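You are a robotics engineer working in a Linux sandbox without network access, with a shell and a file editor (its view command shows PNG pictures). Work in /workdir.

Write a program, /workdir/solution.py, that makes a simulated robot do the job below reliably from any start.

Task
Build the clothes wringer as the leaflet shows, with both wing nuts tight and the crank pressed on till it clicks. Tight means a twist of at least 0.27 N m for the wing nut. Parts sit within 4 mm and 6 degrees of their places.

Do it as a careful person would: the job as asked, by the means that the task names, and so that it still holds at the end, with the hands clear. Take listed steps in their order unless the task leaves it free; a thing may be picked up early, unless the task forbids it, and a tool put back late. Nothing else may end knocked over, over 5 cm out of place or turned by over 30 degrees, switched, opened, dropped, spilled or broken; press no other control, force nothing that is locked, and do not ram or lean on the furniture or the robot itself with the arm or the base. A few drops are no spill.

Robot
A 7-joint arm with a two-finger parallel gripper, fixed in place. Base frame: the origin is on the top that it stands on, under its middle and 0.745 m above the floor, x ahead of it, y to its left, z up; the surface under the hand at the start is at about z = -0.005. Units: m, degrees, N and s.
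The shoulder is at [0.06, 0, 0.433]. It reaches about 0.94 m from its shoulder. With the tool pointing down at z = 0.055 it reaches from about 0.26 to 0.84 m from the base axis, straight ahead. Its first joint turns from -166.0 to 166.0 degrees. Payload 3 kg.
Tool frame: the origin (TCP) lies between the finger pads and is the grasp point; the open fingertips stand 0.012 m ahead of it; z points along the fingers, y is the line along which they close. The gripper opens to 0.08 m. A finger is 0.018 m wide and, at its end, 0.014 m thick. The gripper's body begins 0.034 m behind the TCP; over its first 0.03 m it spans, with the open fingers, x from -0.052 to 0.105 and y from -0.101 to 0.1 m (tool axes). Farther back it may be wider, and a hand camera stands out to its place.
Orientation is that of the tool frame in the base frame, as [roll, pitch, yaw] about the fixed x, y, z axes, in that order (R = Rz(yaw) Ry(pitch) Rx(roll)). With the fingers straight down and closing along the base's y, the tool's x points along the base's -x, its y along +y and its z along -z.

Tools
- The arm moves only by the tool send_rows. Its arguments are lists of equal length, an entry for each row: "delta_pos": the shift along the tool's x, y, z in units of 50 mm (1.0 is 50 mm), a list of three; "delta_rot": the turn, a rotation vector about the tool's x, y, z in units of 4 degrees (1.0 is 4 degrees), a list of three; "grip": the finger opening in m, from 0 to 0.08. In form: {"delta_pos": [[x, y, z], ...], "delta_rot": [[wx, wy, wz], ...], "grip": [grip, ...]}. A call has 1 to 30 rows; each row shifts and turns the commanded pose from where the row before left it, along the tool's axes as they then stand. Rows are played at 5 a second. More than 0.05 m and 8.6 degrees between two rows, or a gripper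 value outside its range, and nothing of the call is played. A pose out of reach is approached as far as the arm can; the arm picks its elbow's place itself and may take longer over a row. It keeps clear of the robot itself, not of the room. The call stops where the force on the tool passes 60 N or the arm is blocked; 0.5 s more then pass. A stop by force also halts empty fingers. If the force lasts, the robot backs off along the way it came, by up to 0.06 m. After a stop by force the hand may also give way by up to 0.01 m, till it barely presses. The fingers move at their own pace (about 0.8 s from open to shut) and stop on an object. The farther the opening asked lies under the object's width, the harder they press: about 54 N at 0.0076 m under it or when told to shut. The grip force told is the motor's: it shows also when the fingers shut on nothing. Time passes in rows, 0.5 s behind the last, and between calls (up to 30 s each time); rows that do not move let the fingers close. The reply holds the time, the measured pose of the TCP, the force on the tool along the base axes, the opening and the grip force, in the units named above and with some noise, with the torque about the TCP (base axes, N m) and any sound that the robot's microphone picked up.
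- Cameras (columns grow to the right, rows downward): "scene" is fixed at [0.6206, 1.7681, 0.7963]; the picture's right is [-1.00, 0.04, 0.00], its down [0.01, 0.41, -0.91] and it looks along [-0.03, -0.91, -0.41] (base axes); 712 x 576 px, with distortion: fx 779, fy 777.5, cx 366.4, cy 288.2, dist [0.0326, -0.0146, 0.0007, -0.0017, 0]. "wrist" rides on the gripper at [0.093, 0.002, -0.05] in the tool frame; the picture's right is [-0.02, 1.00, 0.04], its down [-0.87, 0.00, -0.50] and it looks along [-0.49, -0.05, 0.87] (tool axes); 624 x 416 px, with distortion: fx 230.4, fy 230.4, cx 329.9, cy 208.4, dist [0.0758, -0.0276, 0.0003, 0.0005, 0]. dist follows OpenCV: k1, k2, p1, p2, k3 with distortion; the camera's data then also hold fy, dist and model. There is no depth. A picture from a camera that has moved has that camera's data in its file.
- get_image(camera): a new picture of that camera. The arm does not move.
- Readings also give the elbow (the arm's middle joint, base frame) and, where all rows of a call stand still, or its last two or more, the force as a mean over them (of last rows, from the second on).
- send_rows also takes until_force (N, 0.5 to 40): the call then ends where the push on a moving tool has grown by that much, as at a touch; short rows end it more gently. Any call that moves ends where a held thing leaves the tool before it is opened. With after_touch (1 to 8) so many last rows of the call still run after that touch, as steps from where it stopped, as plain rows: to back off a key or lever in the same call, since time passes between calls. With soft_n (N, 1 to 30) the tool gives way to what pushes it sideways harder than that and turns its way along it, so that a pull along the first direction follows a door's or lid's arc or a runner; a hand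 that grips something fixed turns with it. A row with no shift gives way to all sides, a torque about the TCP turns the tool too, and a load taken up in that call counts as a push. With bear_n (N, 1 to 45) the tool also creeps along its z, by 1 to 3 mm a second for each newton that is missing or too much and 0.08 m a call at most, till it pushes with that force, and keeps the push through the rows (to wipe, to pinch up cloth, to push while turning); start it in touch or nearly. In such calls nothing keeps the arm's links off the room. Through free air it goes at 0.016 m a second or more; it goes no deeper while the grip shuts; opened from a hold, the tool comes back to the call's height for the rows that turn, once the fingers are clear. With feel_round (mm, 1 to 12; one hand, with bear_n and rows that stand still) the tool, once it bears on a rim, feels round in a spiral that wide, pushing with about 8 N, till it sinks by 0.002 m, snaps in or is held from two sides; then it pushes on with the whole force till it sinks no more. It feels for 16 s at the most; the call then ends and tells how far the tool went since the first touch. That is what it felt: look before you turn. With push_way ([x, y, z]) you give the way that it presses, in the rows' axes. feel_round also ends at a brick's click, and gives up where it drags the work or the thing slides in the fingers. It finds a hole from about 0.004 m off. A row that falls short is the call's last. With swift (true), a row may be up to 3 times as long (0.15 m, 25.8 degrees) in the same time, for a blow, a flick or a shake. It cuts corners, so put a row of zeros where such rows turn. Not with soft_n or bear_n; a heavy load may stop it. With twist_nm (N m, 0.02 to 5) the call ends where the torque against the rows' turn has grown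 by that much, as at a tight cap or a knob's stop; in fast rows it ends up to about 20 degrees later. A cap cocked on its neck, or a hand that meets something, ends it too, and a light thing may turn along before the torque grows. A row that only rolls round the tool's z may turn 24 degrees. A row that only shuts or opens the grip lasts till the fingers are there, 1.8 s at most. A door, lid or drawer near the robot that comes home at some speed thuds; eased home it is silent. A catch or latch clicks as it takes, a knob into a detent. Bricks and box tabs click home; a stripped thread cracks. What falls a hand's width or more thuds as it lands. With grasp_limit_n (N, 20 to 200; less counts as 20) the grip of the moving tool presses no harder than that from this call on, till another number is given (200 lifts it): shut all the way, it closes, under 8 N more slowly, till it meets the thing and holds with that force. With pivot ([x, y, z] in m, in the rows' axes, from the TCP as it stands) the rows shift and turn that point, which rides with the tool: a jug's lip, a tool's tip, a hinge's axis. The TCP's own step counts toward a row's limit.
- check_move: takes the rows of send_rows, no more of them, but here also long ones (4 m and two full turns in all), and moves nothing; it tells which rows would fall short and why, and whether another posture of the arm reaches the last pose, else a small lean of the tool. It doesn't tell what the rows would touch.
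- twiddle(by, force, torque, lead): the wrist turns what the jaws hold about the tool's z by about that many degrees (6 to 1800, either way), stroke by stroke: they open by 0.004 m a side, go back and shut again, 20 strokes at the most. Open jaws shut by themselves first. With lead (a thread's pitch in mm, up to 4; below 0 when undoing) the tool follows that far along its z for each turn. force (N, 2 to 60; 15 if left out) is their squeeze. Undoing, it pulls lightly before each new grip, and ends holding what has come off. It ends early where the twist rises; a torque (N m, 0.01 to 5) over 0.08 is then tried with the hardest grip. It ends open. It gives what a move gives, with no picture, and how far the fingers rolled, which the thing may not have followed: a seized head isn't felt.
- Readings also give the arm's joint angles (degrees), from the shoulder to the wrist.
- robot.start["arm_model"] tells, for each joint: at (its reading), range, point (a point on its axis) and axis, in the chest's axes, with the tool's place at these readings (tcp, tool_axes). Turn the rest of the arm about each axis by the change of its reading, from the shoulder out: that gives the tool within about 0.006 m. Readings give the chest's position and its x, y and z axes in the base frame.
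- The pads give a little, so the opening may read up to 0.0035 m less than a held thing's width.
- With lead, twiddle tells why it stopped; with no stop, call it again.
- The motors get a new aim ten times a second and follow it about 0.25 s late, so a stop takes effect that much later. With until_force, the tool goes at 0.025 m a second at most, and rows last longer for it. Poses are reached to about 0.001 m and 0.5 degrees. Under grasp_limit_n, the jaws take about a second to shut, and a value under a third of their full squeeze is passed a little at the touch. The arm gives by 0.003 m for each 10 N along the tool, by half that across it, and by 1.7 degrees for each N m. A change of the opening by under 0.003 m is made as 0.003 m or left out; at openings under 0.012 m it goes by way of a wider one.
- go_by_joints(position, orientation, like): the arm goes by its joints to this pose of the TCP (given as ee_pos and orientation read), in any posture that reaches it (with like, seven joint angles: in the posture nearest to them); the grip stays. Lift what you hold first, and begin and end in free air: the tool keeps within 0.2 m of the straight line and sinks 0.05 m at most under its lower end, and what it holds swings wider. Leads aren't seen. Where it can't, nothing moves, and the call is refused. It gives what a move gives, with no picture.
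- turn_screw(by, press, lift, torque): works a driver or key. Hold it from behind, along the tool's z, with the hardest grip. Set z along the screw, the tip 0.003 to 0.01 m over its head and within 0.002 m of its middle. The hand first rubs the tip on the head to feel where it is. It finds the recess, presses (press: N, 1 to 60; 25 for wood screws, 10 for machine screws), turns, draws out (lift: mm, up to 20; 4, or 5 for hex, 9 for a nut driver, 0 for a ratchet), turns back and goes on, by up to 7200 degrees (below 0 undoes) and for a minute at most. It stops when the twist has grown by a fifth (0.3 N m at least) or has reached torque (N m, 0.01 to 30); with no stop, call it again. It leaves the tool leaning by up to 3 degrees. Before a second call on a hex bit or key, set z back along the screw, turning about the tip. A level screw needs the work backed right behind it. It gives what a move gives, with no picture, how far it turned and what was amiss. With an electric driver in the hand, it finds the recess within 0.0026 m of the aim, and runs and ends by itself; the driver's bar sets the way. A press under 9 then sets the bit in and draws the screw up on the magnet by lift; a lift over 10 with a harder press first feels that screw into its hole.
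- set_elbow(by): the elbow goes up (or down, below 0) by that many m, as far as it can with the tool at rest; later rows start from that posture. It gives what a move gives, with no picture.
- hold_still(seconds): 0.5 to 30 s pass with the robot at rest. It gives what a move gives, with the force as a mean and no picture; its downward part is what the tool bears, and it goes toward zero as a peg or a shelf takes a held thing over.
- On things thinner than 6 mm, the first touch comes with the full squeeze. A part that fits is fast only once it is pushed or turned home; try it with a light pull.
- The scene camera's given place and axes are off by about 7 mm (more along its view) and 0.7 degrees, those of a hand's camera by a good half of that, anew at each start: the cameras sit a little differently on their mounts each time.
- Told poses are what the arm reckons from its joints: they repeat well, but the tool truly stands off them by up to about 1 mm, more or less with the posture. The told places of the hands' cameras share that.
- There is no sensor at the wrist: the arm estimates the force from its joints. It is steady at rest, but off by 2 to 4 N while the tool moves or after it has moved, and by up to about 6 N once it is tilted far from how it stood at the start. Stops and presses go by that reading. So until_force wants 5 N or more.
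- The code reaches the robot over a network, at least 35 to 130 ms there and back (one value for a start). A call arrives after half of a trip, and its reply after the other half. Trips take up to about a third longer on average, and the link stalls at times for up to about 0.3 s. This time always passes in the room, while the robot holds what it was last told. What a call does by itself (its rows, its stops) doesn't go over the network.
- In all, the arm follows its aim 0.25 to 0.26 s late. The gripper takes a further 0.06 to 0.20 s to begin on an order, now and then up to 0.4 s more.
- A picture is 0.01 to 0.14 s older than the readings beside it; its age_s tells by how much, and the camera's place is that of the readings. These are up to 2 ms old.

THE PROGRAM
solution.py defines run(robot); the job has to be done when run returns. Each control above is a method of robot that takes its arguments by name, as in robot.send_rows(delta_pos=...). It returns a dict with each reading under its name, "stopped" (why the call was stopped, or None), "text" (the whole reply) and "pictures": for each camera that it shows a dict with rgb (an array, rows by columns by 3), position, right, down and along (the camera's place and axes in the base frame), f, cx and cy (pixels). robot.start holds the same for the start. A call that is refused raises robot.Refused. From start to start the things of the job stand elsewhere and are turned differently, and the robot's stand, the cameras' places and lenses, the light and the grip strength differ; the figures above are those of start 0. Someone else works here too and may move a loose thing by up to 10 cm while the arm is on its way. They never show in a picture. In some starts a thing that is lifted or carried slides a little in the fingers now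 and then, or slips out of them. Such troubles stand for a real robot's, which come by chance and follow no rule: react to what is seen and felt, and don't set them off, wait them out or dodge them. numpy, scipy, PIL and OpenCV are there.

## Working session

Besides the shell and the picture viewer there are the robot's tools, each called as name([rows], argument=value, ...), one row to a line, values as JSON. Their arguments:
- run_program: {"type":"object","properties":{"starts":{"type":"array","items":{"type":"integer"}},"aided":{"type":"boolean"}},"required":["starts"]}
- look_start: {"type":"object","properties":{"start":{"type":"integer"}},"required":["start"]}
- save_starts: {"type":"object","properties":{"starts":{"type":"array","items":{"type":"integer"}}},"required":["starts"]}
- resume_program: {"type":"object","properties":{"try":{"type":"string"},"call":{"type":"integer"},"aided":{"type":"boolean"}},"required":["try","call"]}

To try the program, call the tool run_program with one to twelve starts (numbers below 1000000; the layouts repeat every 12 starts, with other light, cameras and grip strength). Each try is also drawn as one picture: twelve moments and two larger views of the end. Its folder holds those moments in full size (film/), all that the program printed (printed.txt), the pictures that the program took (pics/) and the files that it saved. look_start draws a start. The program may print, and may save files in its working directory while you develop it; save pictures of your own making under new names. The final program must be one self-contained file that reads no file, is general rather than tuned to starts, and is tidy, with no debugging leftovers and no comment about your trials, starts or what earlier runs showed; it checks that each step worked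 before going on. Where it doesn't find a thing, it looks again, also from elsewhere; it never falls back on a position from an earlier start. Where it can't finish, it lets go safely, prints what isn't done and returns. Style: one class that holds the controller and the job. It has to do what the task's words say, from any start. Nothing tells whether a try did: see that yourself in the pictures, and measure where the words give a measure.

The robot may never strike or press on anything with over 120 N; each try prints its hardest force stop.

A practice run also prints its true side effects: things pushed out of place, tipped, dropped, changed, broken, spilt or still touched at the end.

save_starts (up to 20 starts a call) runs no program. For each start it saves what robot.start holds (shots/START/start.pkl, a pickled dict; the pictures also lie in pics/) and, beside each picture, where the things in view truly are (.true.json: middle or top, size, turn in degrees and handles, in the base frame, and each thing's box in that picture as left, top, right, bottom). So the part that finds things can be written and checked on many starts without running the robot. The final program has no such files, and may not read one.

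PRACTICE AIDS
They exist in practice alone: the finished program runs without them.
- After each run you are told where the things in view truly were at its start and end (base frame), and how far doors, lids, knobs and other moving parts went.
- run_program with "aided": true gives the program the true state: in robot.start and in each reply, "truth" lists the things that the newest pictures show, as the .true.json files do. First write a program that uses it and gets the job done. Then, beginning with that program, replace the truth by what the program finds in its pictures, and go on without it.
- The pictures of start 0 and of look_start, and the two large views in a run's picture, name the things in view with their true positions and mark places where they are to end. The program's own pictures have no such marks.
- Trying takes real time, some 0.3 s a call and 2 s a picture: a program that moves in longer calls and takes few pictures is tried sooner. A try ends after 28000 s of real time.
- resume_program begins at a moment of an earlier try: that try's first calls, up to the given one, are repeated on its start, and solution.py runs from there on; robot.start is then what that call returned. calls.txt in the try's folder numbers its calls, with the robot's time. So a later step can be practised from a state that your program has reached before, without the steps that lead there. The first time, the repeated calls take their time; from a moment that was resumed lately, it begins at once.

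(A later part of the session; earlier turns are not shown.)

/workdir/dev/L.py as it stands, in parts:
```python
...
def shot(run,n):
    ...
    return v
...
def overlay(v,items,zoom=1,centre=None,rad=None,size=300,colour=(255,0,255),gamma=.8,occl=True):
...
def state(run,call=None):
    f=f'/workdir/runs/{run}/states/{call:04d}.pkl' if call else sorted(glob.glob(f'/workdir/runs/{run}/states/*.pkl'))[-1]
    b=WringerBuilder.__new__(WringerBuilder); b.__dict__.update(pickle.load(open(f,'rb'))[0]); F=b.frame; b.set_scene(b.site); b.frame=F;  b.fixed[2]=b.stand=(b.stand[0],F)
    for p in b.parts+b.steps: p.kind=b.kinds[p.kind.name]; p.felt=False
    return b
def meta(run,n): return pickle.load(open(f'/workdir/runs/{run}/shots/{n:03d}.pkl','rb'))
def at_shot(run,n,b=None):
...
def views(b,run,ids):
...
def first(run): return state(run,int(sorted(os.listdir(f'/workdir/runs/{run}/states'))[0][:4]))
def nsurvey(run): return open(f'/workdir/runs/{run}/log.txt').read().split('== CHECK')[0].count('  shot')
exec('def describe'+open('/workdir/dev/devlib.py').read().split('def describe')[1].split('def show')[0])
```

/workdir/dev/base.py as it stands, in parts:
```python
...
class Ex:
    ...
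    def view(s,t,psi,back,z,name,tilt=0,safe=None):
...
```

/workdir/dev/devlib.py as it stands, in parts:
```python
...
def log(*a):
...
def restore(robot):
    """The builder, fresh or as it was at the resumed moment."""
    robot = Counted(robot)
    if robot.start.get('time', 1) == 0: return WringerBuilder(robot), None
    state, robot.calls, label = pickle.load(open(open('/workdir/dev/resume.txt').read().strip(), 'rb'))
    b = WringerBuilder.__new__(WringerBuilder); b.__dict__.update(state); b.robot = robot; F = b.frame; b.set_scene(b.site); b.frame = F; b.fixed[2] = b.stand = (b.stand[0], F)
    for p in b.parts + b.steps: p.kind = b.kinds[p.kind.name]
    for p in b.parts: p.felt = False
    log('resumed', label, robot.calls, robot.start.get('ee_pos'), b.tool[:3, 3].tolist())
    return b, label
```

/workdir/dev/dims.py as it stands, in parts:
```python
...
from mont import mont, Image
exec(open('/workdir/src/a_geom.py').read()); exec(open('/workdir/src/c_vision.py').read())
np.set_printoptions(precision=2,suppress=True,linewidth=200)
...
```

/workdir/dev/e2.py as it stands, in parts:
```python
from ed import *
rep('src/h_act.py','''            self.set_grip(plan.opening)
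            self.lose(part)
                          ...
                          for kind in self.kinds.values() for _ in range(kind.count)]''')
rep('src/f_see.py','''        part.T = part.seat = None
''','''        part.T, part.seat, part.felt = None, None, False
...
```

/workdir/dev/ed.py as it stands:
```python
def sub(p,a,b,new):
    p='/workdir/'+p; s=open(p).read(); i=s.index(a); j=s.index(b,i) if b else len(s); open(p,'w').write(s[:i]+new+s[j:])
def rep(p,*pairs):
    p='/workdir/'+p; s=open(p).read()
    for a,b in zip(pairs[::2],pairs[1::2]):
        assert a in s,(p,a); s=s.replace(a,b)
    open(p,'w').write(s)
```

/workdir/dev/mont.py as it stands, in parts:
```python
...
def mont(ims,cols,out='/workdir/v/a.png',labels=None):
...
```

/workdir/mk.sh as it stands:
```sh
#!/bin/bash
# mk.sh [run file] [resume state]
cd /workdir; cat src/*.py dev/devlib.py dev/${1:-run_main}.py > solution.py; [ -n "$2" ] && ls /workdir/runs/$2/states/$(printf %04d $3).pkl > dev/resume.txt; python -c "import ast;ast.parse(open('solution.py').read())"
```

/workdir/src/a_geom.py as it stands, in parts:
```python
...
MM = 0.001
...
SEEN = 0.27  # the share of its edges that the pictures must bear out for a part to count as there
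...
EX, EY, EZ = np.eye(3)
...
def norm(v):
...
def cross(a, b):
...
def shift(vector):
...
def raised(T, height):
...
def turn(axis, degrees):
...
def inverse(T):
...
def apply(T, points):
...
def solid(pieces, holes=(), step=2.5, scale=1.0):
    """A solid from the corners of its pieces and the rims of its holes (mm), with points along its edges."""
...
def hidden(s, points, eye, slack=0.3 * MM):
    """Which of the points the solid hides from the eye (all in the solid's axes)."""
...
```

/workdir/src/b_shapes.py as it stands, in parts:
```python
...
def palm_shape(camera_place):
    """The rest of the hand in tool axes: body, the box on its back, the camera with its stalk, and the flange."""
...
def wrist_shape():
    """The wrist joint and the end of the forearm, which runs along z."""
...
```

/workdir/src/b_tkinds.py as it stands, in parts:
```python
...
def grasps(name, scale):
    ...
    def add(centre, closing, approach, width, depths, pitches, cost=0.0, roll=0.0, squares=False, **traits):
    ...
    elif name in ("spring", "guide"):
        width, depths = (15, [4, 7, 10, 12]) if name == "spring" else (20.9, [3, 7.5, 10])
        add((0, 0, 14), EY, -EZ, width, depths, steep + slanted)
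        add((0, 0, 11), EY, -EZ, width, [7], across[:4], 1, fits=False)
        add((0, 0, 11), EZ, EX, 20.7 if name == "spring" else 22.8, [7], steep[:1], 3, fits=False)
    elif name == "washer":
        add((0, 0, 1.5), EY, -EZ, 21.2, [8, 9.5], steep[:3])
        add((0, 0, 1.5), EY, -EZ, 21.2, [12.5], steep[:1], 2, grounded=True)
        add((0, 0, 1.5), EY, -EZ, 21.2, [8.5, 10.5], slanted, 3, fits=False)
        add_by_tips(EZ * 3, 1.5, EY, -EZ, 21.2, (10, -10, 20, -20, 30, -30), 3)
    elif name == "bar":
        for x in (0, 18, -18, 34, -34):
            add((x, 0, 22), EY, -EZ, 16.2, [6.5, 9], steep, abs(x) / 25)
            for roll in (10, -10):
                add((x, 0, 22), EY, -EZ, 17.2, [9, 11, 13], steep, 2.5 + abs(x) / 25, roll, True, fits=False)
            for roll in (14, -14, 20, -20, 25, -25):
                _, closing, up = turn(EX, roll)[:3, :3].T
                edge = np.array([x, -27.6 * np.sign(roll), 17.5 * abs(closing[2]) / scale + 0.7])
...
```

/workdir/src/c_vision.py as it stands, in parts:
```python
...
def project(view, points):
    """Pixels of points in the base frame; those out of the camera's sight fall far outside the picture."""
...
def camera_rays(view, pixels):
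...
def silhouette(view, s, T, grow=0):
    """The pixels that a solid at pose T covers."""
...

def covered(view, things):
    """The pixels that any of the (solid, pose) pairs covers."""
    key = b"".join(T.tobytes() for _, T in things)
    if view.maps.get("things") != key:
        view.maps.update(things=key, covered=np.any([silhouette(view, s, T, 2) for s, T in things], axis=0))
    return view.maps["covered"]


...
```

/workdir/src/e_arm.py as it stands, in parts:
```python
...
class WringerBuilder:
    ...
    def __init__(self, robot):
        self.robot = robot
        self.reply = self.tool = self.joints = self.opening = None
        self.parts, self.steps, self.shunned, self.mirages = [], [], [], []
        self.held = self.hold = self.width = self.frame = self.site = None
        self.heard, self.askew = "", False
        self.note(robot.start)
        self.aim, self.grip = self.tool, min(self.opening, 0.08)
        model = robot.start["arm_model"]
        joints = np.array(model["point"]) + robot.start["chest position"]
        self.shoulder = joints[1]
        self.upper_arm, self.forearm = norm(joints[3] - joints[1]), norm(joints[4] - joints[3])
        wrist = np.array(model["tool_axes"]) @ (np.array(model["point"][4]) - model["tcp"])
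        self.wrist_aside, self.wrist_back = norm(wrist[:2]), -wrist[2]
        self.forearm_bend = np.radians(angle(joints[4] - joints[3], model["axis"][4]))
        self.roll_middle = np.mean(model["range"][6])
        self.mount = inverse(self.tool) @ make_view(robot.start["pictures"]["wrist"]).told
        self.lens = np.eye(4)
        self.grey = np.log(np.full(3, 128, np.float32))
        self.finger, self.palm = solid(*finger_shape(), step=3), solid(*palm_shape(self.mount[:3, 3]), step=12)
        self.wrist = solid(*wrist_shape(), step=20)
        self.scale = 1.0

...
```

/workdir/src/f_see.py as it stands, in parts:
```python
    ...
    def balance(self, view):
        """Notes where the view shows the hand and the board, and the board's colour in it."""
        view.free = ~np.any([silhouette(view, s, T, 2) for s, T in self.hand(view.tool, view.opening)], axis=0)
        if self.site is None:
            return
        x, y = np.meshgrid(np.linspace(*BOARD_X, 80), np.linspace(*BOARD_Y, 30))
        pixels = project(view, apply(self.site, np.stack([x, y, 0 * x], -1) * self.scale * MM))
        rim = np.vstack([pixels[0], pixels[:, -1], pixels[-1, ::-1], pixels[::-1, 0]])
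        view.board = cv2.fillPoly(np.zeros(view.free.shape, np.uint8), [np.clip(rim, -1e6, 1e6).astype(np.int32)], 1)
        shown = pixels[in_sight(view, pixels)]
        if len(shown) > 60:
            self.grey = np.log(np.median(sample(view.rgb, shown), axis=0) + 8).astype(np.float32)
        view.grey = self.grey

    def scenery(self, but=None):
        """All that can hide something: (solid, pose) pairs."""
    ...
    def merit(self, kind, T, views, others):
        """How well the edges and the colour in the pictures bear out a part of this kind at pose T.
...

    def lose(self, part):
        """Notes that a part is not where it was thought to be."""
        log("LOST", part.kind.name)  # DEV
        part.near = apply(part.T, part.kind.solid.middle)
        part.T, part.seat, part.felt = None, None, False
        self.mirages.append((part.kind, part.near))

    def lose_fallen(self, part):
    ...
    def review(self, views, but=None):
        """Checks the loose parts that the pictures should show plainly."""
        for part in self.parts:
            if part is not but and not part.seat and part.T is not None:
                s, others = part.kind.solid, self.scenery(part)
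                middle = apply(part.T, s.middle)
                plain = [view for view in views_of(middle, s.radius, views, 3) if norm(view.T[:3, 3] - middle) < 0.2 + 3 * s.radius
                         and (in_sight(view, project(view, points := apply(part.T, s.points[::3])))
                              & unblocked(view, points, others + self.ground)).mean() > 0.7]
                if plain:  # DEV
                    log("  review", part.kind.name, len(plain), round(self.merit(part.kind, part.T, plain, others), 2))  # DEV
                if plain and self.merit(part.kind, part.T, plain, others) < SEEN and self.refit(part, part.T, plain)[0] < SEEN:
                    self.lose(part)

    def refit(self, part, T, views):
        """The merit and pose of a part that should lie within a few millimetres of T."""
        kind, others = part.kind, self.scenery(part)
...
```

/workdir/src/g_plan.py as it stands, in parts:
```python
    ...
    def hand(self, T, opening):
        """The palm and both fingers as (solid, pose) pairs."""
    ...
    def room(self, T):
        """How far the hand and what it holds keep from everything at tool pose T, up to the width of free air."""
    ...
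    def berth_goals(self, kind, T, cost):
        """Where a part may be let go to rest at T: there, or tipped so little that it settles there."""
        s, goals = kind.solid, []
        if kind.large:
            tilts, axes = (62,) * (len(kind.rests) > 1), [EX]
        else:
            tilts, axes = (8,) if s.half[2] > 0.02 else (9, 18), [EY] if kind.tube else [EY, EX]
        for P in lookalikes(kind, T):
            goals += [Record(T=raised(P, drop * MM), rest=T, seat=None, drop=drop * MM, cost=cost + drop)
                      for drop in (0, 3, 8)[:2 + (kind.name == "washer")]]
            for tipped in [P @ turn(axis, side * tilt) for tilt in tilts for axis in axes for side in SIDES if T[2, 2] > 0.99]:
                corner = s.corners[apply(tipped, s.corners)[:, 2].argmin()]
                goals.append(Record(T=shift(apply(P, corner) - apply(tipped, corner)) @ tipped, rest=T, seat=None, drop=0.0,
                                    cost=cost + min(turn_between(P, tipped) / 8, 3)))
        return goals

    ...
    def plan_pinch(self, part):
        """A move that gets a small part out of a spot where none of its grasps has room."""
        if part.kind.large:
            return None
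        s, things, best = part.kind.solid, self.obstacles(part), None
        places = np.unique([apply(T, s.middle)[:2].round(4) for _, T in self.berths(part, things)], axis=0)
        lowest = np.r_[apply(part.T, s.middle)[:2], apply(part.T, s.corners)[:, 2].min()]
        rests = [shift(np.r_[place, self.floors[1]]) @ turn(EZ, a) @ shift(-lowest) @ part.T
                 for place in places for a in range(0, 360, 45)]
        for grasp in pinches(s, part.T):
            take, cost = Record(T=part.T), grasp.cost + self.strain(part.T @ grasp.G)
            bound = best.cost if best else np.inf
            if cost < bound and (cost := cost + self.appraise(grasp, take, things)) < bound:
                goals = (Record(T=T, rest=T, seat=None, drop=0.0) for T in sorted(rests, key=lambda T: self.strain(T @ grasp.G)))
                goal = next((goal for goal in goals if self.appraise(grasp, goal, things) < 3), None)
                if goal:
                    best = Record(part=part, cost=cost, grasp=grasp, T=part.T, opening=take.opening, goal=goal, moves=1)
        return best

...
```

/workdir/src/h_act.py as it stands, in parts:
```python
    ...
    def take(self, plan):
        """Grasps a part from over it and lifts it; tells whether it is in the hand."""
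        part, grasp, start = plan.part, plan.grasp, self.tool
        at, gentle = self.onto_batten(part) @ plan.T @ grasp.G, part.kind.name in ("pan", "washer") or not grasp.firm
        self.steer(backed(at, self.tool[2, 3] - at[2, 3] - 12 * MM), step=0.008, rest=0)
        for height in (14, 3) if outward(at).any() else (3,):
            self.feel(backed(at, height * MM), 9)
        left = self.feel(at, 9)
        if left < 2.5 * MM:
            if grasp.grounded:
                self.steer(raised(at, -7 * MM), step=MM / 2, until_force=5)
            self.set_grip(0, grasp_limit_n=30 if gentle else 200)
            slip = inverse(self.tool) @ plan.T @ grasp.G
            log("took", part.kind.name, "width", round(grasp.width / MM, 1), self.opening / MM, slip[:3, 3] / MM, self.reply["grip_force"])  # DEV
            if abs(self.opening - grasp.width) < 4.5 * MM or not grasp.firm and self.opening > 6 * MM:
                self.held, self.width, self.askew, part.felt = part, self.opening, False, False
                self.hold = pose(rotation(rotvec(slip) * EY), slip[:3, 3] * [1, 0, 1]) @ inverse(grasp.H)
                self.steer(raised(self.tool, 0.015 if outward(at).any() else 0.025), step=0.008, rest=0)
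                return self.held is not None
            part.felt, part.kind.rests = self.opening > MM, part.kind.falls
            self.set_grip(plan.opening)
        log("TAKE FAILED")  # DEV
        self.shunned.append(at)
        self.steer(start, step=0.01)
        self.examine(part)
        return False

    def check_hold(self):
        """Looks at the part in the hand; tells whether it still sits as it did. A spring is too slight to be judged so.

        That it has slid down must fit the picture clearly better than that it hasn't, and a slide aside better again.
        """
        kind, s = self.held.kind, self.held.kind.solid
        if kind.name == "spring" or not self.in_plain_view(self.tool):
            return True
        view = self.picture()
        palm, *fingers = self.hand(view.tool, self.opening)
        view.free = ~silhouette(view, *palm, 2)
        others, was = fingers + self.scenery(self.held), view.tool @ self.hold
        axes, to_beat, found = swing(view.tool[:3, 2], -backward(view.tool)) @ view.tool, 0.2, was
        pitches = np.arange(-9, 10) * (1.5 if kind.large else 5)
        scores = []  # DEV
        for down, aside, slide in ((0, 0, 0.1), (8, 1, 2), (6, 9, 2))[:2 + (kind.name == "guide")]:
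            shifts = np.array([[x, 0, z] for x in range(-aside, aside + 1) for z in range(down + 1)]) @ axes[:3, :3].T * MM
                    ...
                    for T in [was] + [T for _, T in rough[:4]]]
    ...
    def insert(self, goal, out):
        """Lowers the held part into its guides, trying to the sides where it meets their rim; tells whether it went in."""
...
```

```bash
cd /workdir && python - <<'E'
import sys; sys.path.insert(0,'dev')
from ed import *
rep('src/b_tkinds.py','''        add((0, 0, 1.5), EY, -EZ, 21.2, [8.5, 10.5], slanted, 3, fits=False)
''','')
rep('src/g_plan.py','''            goals += [Record(T=raised(P, drop * MM), rest=T, seat=None, drop=drop * MM, cost=cost + drop)
                      for drop in (0, 3, 8)[:2 + (kind.name == "washer")]]
''','''            goals += [Record(T=raised(P, drop * MM), rest=T, seat=None, drop=drop * MM, cost=cost + drop) for drop in (0, 3)]
''',
'''        """A move that gets a small part out of a spot where none of its grasps has room."""
''','''        """A move that gets a small part out of a spot where none of its grasps has room.

        A washer that stands on its edge is let go tipped, so that it falls flat.
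        """
''',
'''        rests = [shift(np.r_[place, self.floors[1]]) @ turn(EZ, a) @ shift(-lowest) @ part.T
''','''        tip = turn(cross(EZ, part.T[:3, 2]), 18 * (part.kind.name == "washer" and abs(part.T[2, 2]) < 0.2))
        rests = [shift(np.r_[place, self.floors[1]]) @ turn(EZ, a) @ tip @ shift(-lowest) @ part.T
''')
rep('src/h_act.py','''not grasp.firm and self.opening > 6 * MM:''','''not grasp.firm and self.opening > min(6 * MM, *part.kind.solid.half):''')
E
./mk.sh run_x 031_start46 249
```

```text
(no output)
```

resume_program(try="031_start46", call=259, aided=true)

```text
start 46: the program ran to its end; ended at 745 s after 128 calls; force stops 0; side effects: none; picture: runs/041_start46/film.png
truly, at the start (base frame, m): drip pan middle [0.685, 0.152, 0.014], turned -45.0 degrees; drive roller middle [0.748, -0.071, 0.026], turned -47.0 degrees; top roller middle [0.69, -0.021, 0.026], turned -47.0 degrees; top bar middle [0.834, -0.203, 0.019], turned 168.0 degrees; feed shelf middle [0.54, 0.324, 0.015], turned -47.0 degrees; bearing fork middle [0.465, 0.44, 0.033], turned 76.0 degrees; pressure block middle [0.37, 0.404, 0.015], turned -70.0 degrees; coil spring middle [0.148, 0.377, 0.004], turned 17.0 degrees; cloth guide middle [0.423, 0.387, 0.014], turned 53.0 degrees; steel washer middle [0.324, 0.424, 0.012], turned -55.0 degrees; bearing fork middle [0.211, 0.285, 0.033], turned -50.0 degrees; pressure block middle [0.317, 0.301, 0.015], turned -151.0 degrees; coil spring middle [0.243, 0.468, 0.004], turned -148.0 degrees; cloth guide middle [0.402, 0.321, 0.014], turned 97.0 degrees; steel washer middle [0.38, 0.473, 0.012], turned 153.0 degrees; wringer crank middle [0.487, 0.253, 0.012], turned 60.0 degrees
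truly, at the end (base frame, m): drip pan middle [0.515, 0.084, 0.025], turned -47.0 degrees; drive roller middle [0.51, 0.09, 0.062], turned 43.0 degrees; top roller middle [0.516, 0.084, 0.099], turned 42.0 degrees; top bar middle [0.516, 0.084, 0.155], turned -47.0 degrees; feed shelf middle [0.54, 0.324, 0.015], turned -47.0 degrees; bearing fork middle [0.447, 0.159, 0.075], turned -47.0 degrees; pressure block middle [0.447, 0.158, 0.117], turned 133.0 degrees; cloth guide middle [0.423, 0.387, 0.014], turned 53.0 degrees; steel washer middle [0.57, -0.005, 0.154], turned -4.0 degrees; bearing fork middle [0.585, 0.008, 0.075], turned -47.0 degrees; pressure block middle [0.586, 0.008, 0.117], turned 133.0 degrees; coil spring middle [0.448, 0.158, 0.13], turned -173.0 degrees; cloth guide middle [0.402, 0.321, 0.014], turned 97.0 degrees; steel washer middle [0.462, 0.172, 0.154], turned -117.0 degrees; wringer crank middle [0.487, 0.253, 0.012], turned 60.0 degrees; wing nut middle [0.454, 0.336, 0.01], turned -44.0 degrees
True
```

```bash
cd /workdir && cat > dev/lg.sh <<'E'
#!/bin/bash
# lg.sh RUN [from-pattern] [n] [w]
awk -v p="${2:-.}" '$0~p{f=1} f' /workdir/runs/$1/log.txt | grep -v "  play\|^travel\|review\|^follow\|^snug" | sed 's/^  shot \([0-9]*\).*/s\1/; s/np.float64//g; s/array//g' | cut -c1-${4:-200} | tr '\n' '|' | sed 's/|\([a-zA-Z=][a-zA-Z=]\)/\n\1/g' | head -${3:-50}
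E
bash dev/lg.sh 041_start46 . 70 150
```

```text
resumed 11 249 [0.3231, 0.4272, 0.0453] [0.4633, 0.1723, 0.197]|s1|s2|s3
EXAMINE washer 3
inspect washer 0.39 (0.18, 0.61, 0.36) moved [-2.5 -1.4 -4.3] 1.1 TRUE[-1.9 -0.7 -5. ] tilt 90
wider 0.4|s4|s5|s6
EXAMINE washer 3
inspect washer 0.4 (0.28, 0.76, 0.34) moved [ 0.5 -0.4 -0.5] 2.7 TRUE[-0.5 -0.6 -0.1] tilt 90
wider 0.42
plan washer moves 1 cost 4.2 at [382.2 -86.7   9.5] up [-1.  -0.1 -0. ] l20 h197 > l6 h196 drop 0 w21 G[-7.1 -0.2  3.8] PINCH|s7|s8
LOST nut
inspect washer 0.41 (0.29, 0.79, 0.31) moved [-0.2  0.4  0.6] 0.8 TRUE[ 0.3 -0.7  0.6] tilt 90|s9|s10|s11|s12
SEEK nut 4 [((0.58), ([ 229.4, -136.2,    6.9]))]|s13|s14|s15
EXAMINE washer 3
inspect washer 0.44 (0.32, 0.78, 0.34) moved [ 0.2 -0.5 -0.1] 0.2 TRUE[-0.2 -0.4  0.5] tilt 90
wider 0.47
plan washer moves 1 cost 4.5 at [381.9 -86.7   9.2] up [-1.  0. -0.] l20 h197 > l7 h196 drop 0 w21 G[-7.   1.   3.7] PINCH|s16|s17
LOST nut
inspect washer 0.45 (0.33, 0.8, 0.31) moved [-0.3  0.3  0.9] 1.4 TRUE[-0.1 -0.6  0.5] tilt 90
wider 0.46|s18|s19|s20|s21
SEEK nut 4 [((0.44), ([ 229.3, -136. ,    6.9]))]|s22|s23|s24
EXAMINE washer 3
inspect washer 0.42 (0.3, 0.78, 0.34) moved [-0.1  0.1 -0.7] 0.7 TRUE[ 0.1 -0.5 -0.2] tilt 90
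wider 0.41
plan washer moves 1 cost 3.8 at [382.5 -86.4  10.1] up [-1.  -0.1  0. ] l20 h197 > l6 h196 drop 0 w21 G[-7.1 -0.3  3.8] PINCH|s25|s26
LOST nut
inspect washer 0.43 (0.31, 0.78, 0.3) moved [0.1 0.1 0.1] 0.6 TRUE[ 0.1 -0.5  0.6] tilt 90
wider 0.37|s27|s28|s29|s30
SEEK nut 4 [((0.3), ([ 229.3, -136. ,    6.9]))]|s31|s32|s33
EXAMINE washer 3
inspect washer 0.39 (0.28, 0.78, 0.33) moved [-0.9  1.8 -1.5] 13.6 TRUE[ 0.1 -0.2  0.5] tilt 90
wider 0.43
plan washer moves 1 cost 3.9 at [382.5 -86.4   9.7] up [-1.   0.2 -0. ] l20 h197 > l6 h196 drop 0 w21 G[-6.8  2.1  3.8] PINCH|s34|s35
inspect washer 0.42 (0.29, 0.79, 0.3) moved [ 0.5 -0.1  0.4] 0.7 TRUE[-0.3 -0.6  0.6] tilt 90
wider 0.38|s36|s37|s38
EXAMINE washer 3
inspect washer 0.41 (0.28, 0.78, 0.3) moved [-2.5  2.   0.1] 14.4 TRUE[ 0.2 -0.5  0.5] tilt 90
wider 0.43
plan washer moves 1 cost 4.2 at [382.4 -86.8   9.1] up [-1.  0.  0.] l20 h197 > l6 h196 drop 0 w21 G[-7.   0.7  3.8] PINCH|s39|s40
inspect washer 0.45 (0.33, 0.8, 0.3) moved [-0.2 -0.   1. ] 0.4 TRUE[ 0.1 -0.5  0.5] tilt 90
took washer width 20.8 18.2 [ 0.8 -0.2 -0.4] 27.3|s41|s42|s43
EXAMINE washer 3
inspect washer 0.48 (0.24, 0.68, 0.17) moved [-3.8  0.9 -0.6] 5.9 TRUE[-3.2 -0.   7.4] tilt 180
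wider 0.98
plan washer moves 1 cost 7.6 at [ 327.  -176.8   -0.4] up [0. 0. 1.] l0 h317 > l0 h0 drop 1 w21 G[ 0.  0. 14.] |s44|s45
inspect washer 0.83 (0.75, 0.52, 0.19) moved [-0.3  0.1  0. ] 0.0 TRUE[ 0.6 -0.5 -0.4] tilt 180
took washer width 21.0 19.2 [ 0.2 -0.1 -1.3] 28.8|s46
hold washer 1.1 [-1.  -0.  -0.3] [ 0.  -1.1  0. ] [0.4, 0.54] TRUE[-0.3 -0.8 -0.7] tilt 180 TRUE[ 0.7 -0.8 -0.4] tilt 180
left 14.6 of 15.3 [0. 0. 0.] TRUE[-0.1 -0.3 -0.1] tilt 175|s47
hold washer 1.6 [-0.9 -0.  -0.5] [-0.  -5.3 -0. ] [0.3, 0.52] TRUE[-0.4 -0.1 -0.5] tilt 175 TRUE[ 0.3 -0.1 -0.1] tilt 175
SLID
REPLAN True True True|s48
hold washer 0.1 [ 0. -0.  0.] [-0.   0.1 -0. ] [0.32, 0.32] TRUE[-0.6 -1.3 -0.3] tilt 179 TRUE[-0.6 -1.2 -0.3] tilt 179
left -0.4 of 13.3 [0. 0. 0.] TRUE[-0.6 -0.  -0. ] tilt 179|s49
seen washer 1 [0.5, 0.5, 0.49] [ 0.3 -0.2 -0.7] 0.5 merit 0.18 seat TRUE[-1.2 -0.   0.3] tilt 180|
```

```bash
cd /workdir && grep -B3 -m1 "LOST nut" runs/041_start46/log.txt | cut -c1-150; cat > dev/e1.py <<'E'
exec(open('/workdir/dev/L.py').read())
b=state('031_start46',249); run='041_start46'
b=at_shot(run,7,b)
k=b.kinds['nut']
p=min([p for p in b.parts if p.kind is k],key=lambda p:norm(apply(inverse(b.site),p.T[:3,3])/MM-[229,-136,7]))
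V=views(b,run,[7,8,9,10]); others=b.scenery(p)
print(apply(inverse(b.site),p.T[:3,3])/MM)
for v in V: print(v.id,b.merit(k,p.T,[v],others),b.terms,norm(v.T[:3,3]-p.T[:3,3]),project(v,p.T[:3,3]))
mont([overlay(v,[(k.solid,p.T)],centre=p.T[:3,3],rad=.05,size=300) for v in V],4)
E
python dev/e1.py
```

```text
  review guide 2 0.74
  review guide 1 0.42
  review nut 2 0.23
LOST nut
[ 229.36 -136.02    6.97]
7 0.5247676233123008 (0.36, 0.64, 0.0) 0.2232261886244778 [294.3 273.2]
8 0.00681013868962219 (0.02, 0.0, 0.0) 0.25869765034232917 [292.17 396.22]
9 0.6246866005983015 (0.46, 0.65, 0.0) 0.18568230767805938 [305.37 166.82]
10 0.6924728320249003 (0.5, 0.79, 0.0) 0.1904088218647822 [296.98 174.44]
```

View /workdir/v/a.png

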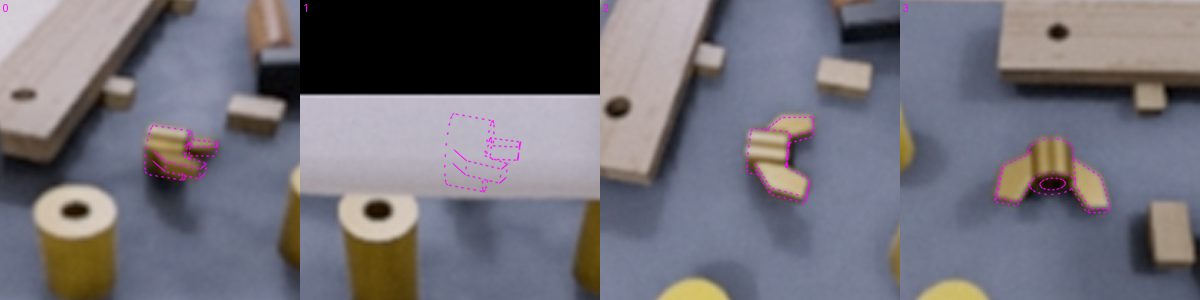

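```bash
cd /workdir && cat > dev/e1.py <<'E'
exec(open('/workdir/dev/L.py').read())
ims=[]
for k in range(36,48):
    v=shot(f'031_start{k}',5)
    body=solid(palm_shape(v.mount[:3,3])[0][:1],step=50)
    px=np.indices(v.free.shape)[::-1].reshape(2,-1).T
    t=time.time(); m=hidden(body,apply(v.mount,camera_rays(v,px)),v.mount[:3,3],-MM).reshape(v.free.shape); t=time.time()-t
    im=v.rgb.copy(); im[m^ndimage.binary_erosion(m,border_value=1)]=(255,0,255)
    print(k,v.mount[:3,3]/MM,v.mount[:3,2],m.mean().round(3),round(t,2))
    ims.append(Image.fromarray(im[316:]))
mont(ims,2)
E
python dev/e1.py
```

```text
36 [ 94.6  -0.8 -49.8] [-0.51  0.02  0.86] 0.003 0.16
37 [ 90.2   -2.14 -50.9 ] [-0.5   0.05  0.87] 0.031 0.12
38 [ 90.49  -7.36 -51.5 ] [-0.59  0.01  0.81] 0.096 0.12
39 [ 84.89   4.65 -50.8 ] [-0.61 -0.06  0.79] 0.144 0.11
40 [ 87.2  -6.4 -47.3] [-0.56 -0.02  0.83] 0.074 0.11
41 [ 89.8  -4.9 -51.3] [-0.51 -0.05  0.86] 0.0 0.12
42 [ 91.2   1.9 -46.6] [-0.52  0.05  0.85] 0.018 0.12
43 [ 89.3  -2.3 -51.9] [-0.49 -0.01  0.87] 0.0 0.12
44 [ 89.    3.3 -48.7] [-0.55 -0.02  0.83] 0.001 0.12
45 [ 88.8    0.17 -48.2 ] [-0.61 -0.07  0.79] 0.065 0.11
46 [ 91.31   0.7  -50.46] [-0.6 -0.   0.8] 0.136 0.11
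47 [ 88.4  -0.7 -49.2] [-0.56 -0.    0.83] 0.0 0.11
```

View /workdir/v/a.png

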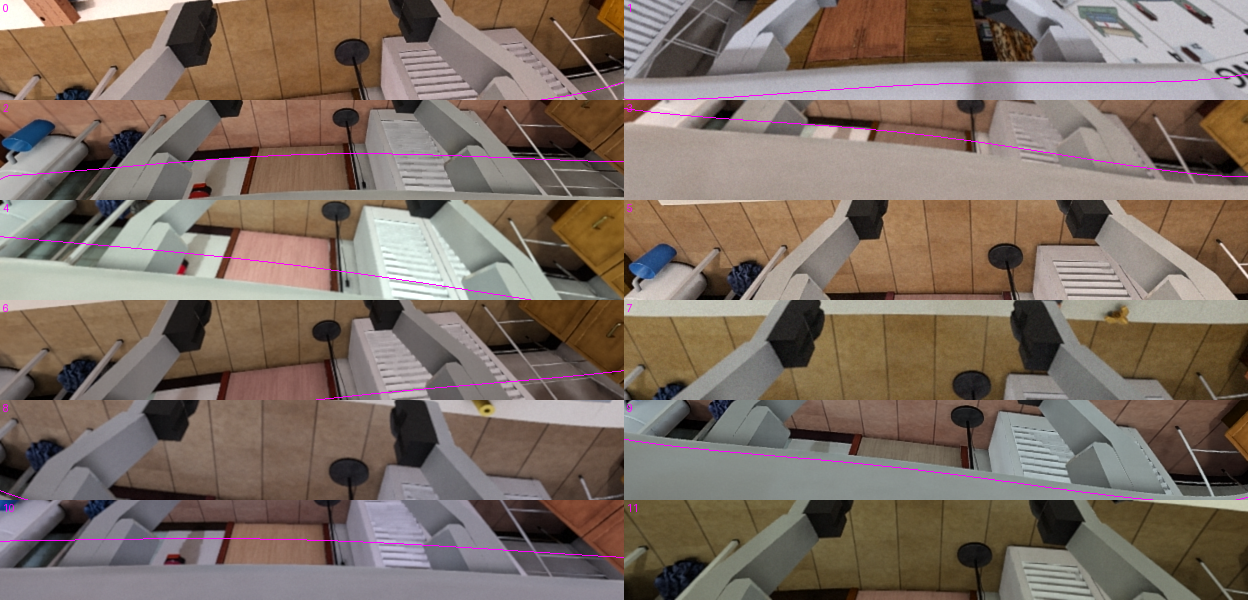

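```bash
cd /workdir && python - <<'E'
import sys; sys.path.insert(0,'dev')
from ed import *
rep('src/c_vision.py','''def covered(view, things):''','''def blind_spot(view, s, T):
    """The pixels that a solid covers which reaches back past the camera."""
    pixels, seat = np.indices(view.free.shape)[::-1, 2::4, 2::4], inverse(T) @ view.T
    mask = hidden(s, apply(seat, camera_rays(view, pixels.reshape(2, -1).T)), seat[:3, 3], -1.5 * MM)
    return cv2.resize(mask.reshape(pixels.shape[1:]).astype(np.uint8), view.free.shape[::-1]) > 0


def covered(view, things):''')
rep('src/e_arm.py','''        self.wrist = solid(*wrist_shape(), step=20)
''','''        self.wrist, self.body = solid(*wrist_shape(), step=20), solid([self.palm.pieces[0] / MM], step=50)
''')
rep('src/f_see.py','''        view.free = ~np.any([silhouette(view, s, T, 2) for s, T in self.hand(view.tool, view.opening)], axis=0)
''','''        view.blind = blind_spot(view, self.body, view.tool)
        view.free = ~(view.blind | covered(view, self.hand(view.tool, view.opening)[1:]))
''','''        part.T, part.seat, part.felt = None, None, False
        self.mirages.append((part.kind, part.near))
''','''        part.T, part.seat, part.felt = None, None, False
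''','''            self.lose(part)
            return False
        part.T = found''','''            self.lose(part)
            self.mirages.append((kind, part.near))
            return False
        part.T = found''')
rep('src/h_act.py','''        palm, *fingers = self.hand(view.tool, self.opening)
        view.free = ~silhouette(view, *palm, 2)
        others, was = fingers + self.scenery(self.held), view.tool @ self.hold
''','''        view.free = ~view.blind
        others, was = self.hand(view.tool, self.opening)[1:] + self.scenery(self.held), view.tool @ self.hold
''')
E
grep -n "def covered" -A8 src/c_vision.py; cat dev/t_sv.py
```

```text
205:def covered(view, things):
206-    """The pixels that any of the (solid, pose) pairs covers."""
207-    key = b"".join(T.tobytes() for _, T in things)
208-    if view.maps.get("things") != key:
209-        view.maps.update(things=key, covered=np.any([silhouette(view, s, T, 2) for s, T in things], axis=0))
210-    return view.maps["covered"]
211-
212-
213-def ramp(value, low, high):
from L import *
import L
for run in sys.argv[1:]:
    b=first(run); old=[(p.kind.name,p.T) for p in b.parts]; b.mirages=[]; b.rounds=0
    V=views(b,run,range(1,nsurvey(run)+1))
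    for p in b.parts: p.T=None
    t=time.time(); ms=[]
    for kind in b.kinds.values():
        b.search(kind,V); ms.append(kind.name[:3]+':'+'/'.join(f'{f[0]:.2f}'[1:] for f in b.found[:kind.count+1]))
    tr=truth(int(run.split('start')[1])%12)
    out=[]
    for p in b.parts:
        if p.T is None: out.append('MISSING '+p.kind.name); continue
        c=apply(p.T,p.kind.solid.middle)
        d=min([norm((c-np.array(x['centre']))[:2]) for x in (tr['things'] if isinstance(tr,dict) else tr) if nm(x)==p.kind.name] or [0])
        d2=min([norm(c-apply(T,p.kind.solid.middle)) for n,T in old if n==p.kind.name and T is not None] or [1])
        if d2>.003: out.append(f'{p.kind.name} true{d/MM:.0f} old{d2/MM:.0f}')
    print(run,round(time.time()-t),out,' '.join(ms),flush=True)
```

```bash
cd /workdir && python - <<'E'
import sys; sys.path.insert(0,'dev')
from ed import *
rep('src/f_see.py','''            self.lose(part)
            self.mirages.append((kind, part.near))
''','''            self.lose(part)
''','''    def lose(self, part):
        """Notes that a part is not where it was thought to be."""''','''    def lose(self, part, surely=True):
        """Notes that a part is not where it was thought to be."""''','''        part.T, part.seat, part.felt = None, None, False
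''','''        part.T, part.seat, part.felt = None, None, False
        if surely:
            self.mirages.append((part.kind, part.near))
''','''self.refit(part, part.T, plain)[0] < SEEN:
                    self.lose(part)''','''self.refit(part, part.T, plain)[0] < SEEN:
                    self.lose(part, surely=False)''')
rep('dev/L.py',"p.felt=False\n","p.felt=False\n    b.body=solid([b.palm.pieces[0]/MM],step=50)\n")
rep('dev/devlib.py',"    for p in b.parts: p.felt = False\n","    for p in b.parts: p.felt = False\n    b.body = solid([b.palm.pieces[0] / MM], step=50)\n")
E
cat > dev/e1.py <<'E'
exec(open('/workdir/dev/L.py').read())
ims=[]
for k in (37,38,39,40,45,46):
    b=first(f'031_start{k}'); v=views(b,f'031_start{k}',[5])[0]; m=~v.free
    im=v.rgb.copy(); im[m^ndimage.binary_erosion(m,border_value=1)]=(255,0,255)
    ims.append(Image.fromarray(im[276:]))
mont(ims,2)
E
python dev/e1.py; cd dev; (python t_sv.py 031_start3{6,7,8,9} 031_start4{0,1} > /tmp/a.txt &  python t_sv.py 031_start4{2,3,4,5,6,7} > /tmp/b.txt; wait); cat /tmp/a.txt /tmp/b.txt
```

```text
Still running in the background as job /tmp/bash_jobs.1000/104d369de33f (pid 11932).
```

View /workdir/v/a.png

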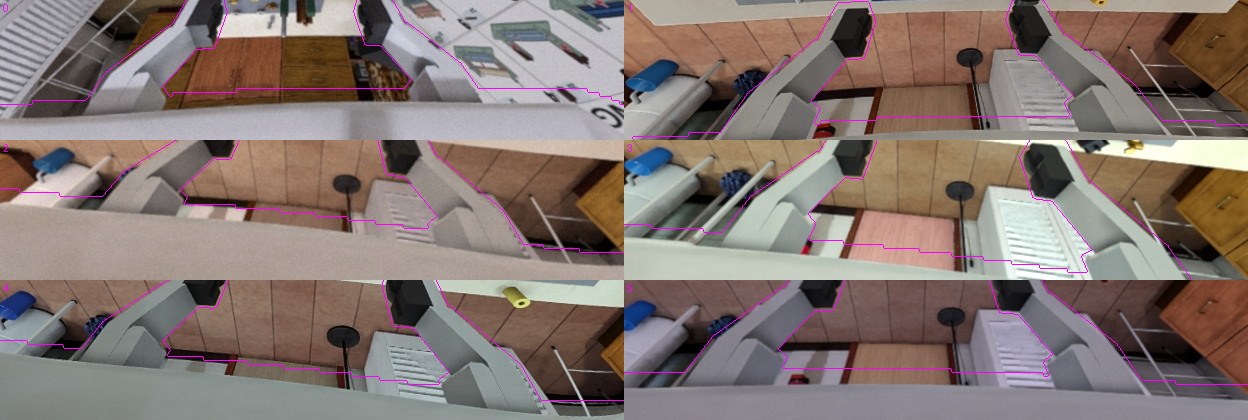

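```bash
cd /workdir && cat /tmp/a.txt /tmp/b.txt | cut -c1-250; cat /tmp/bash_jobs.1000/104d369de33f/stderr | tail -5
```

```text
031_start36 107 [] pan:.95/.95 top:.86/.36 bar:.86/.84 dri:.80 she:.95 for:.87/.82/.38 gui:.01/.92/.39 cra:.65 nut:.81/.81 blo:.73/.70 was:.81/.80/.80 spr:.75/.69/.46
031_start37 105 [] pan:.92/.91 top:.85 bar:.83/.44 dri:.77 she:.84 for:.79/.76/.36 gui:.99/.83/.34 cra:.64 nut:.78/.76 blo:.64/.59/.44 was:.81/.76/.76 spr:.76/.74
031_start38 107 [] pan:.95/.85 top:.86/.53 bar:.82/.65 dri:.78/.50 she:.97 for:.88/.82/.43 gui:.98/.93/.37 cra:.64 nut:.77/.76 blo:.71/.61/.34 was:.89/.86/.37 spr:.77/.76/.38
031_start39 113 [] pan:.93/.89 top:.83 bar:.78/.46 dri:.69 she:.77 for:.75/.71 gui:.94/.90/.37 cra:.69 nut:.77/.67 blo:.60/.51/.32 was:.77/.65/.44 spr:.65/.64/.45
031_start40 115 [] pan:.95/.90 top:.85/.34 bar:.90 dri:.76 she:.94 for:.79/.77/.34 gui:.96/.91/.34 cra:.65 nut:.74/.68 blo:.66/.65/.38 was:.88/.86/.84 spr:.75/.63/.46
031_start41 130 [] pan:.92/.84 top:.86 bar:.83 dri:.79 she:.87 for:.79/.76 gui:.02/.01/.40 cra:.70 nut:.77/.72 blo:.63/.63/.33 was:.91/.88 spr:.69/.68/.46
031_start42 109 [] pan:.87 top:.84/.43 bar:.85/.69 dri:.75 she:.91 for:.82/.79 gui:.99/.97/.43 cra:.75 nut:.76/.64 blo:.69/.69/.39 was:.74/.62/.34 spr:.73/.72/.38
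031_start43 102 [] pan:.91/.87 top:.86 bar:.83 dri:.80 she:.92 for:.85/.80 gui:.98/.88/.34 cra:.74 nut:.72/.59 blo:.68/.64/.30 was:.81/.78/.40 spr:.68/.66
031_start44 102 [] pan:.94 top:.86 bar:.77 dri:.77/.43 she:.86/.31 for:.81/.79/.31 gui:.98/.90/.41 cra:.73 nut:.84/.78 blo:.66/.65 was:.82/.79 spr:.70/.70/.47
031_start45 112 [] pan:.91/.87 top:.87/.49 bar:.74/.50 dri:.81 she:.94 for:.86/.86/.39 gui:.97/.95/.41 cra:.71 nut:.82/.74 blo:.66/.63/.32 was:.89/.85/.31 spr:.74/.71/.38
031_start46 116 [] pan:.94/.94 top:.88/.36 bar:.66/.49 dri:.79/.54 she:.88 for:.82/.80/.42 gui:.98/.97/.35 cra:.71 nut:.74/.67 blo:.61/.60/.39 was:.85/.81/.36 spr:.70/.67/.42
031_start47 109 [] pan:.90/.89 top:.88/.41 bar:.91/.91 dri:.81 she:.91 for:.84/.81 gui:.01/.99/.38 cra:.65 nut:.75/.72 blo:.74/.62/.33 was:.87/.85/.82 spr:.75/.70/.47
```

```bash
cd /workdir && ./mk.sh run_main && cp -r src bak/src_042
```

```text
(no output)
```

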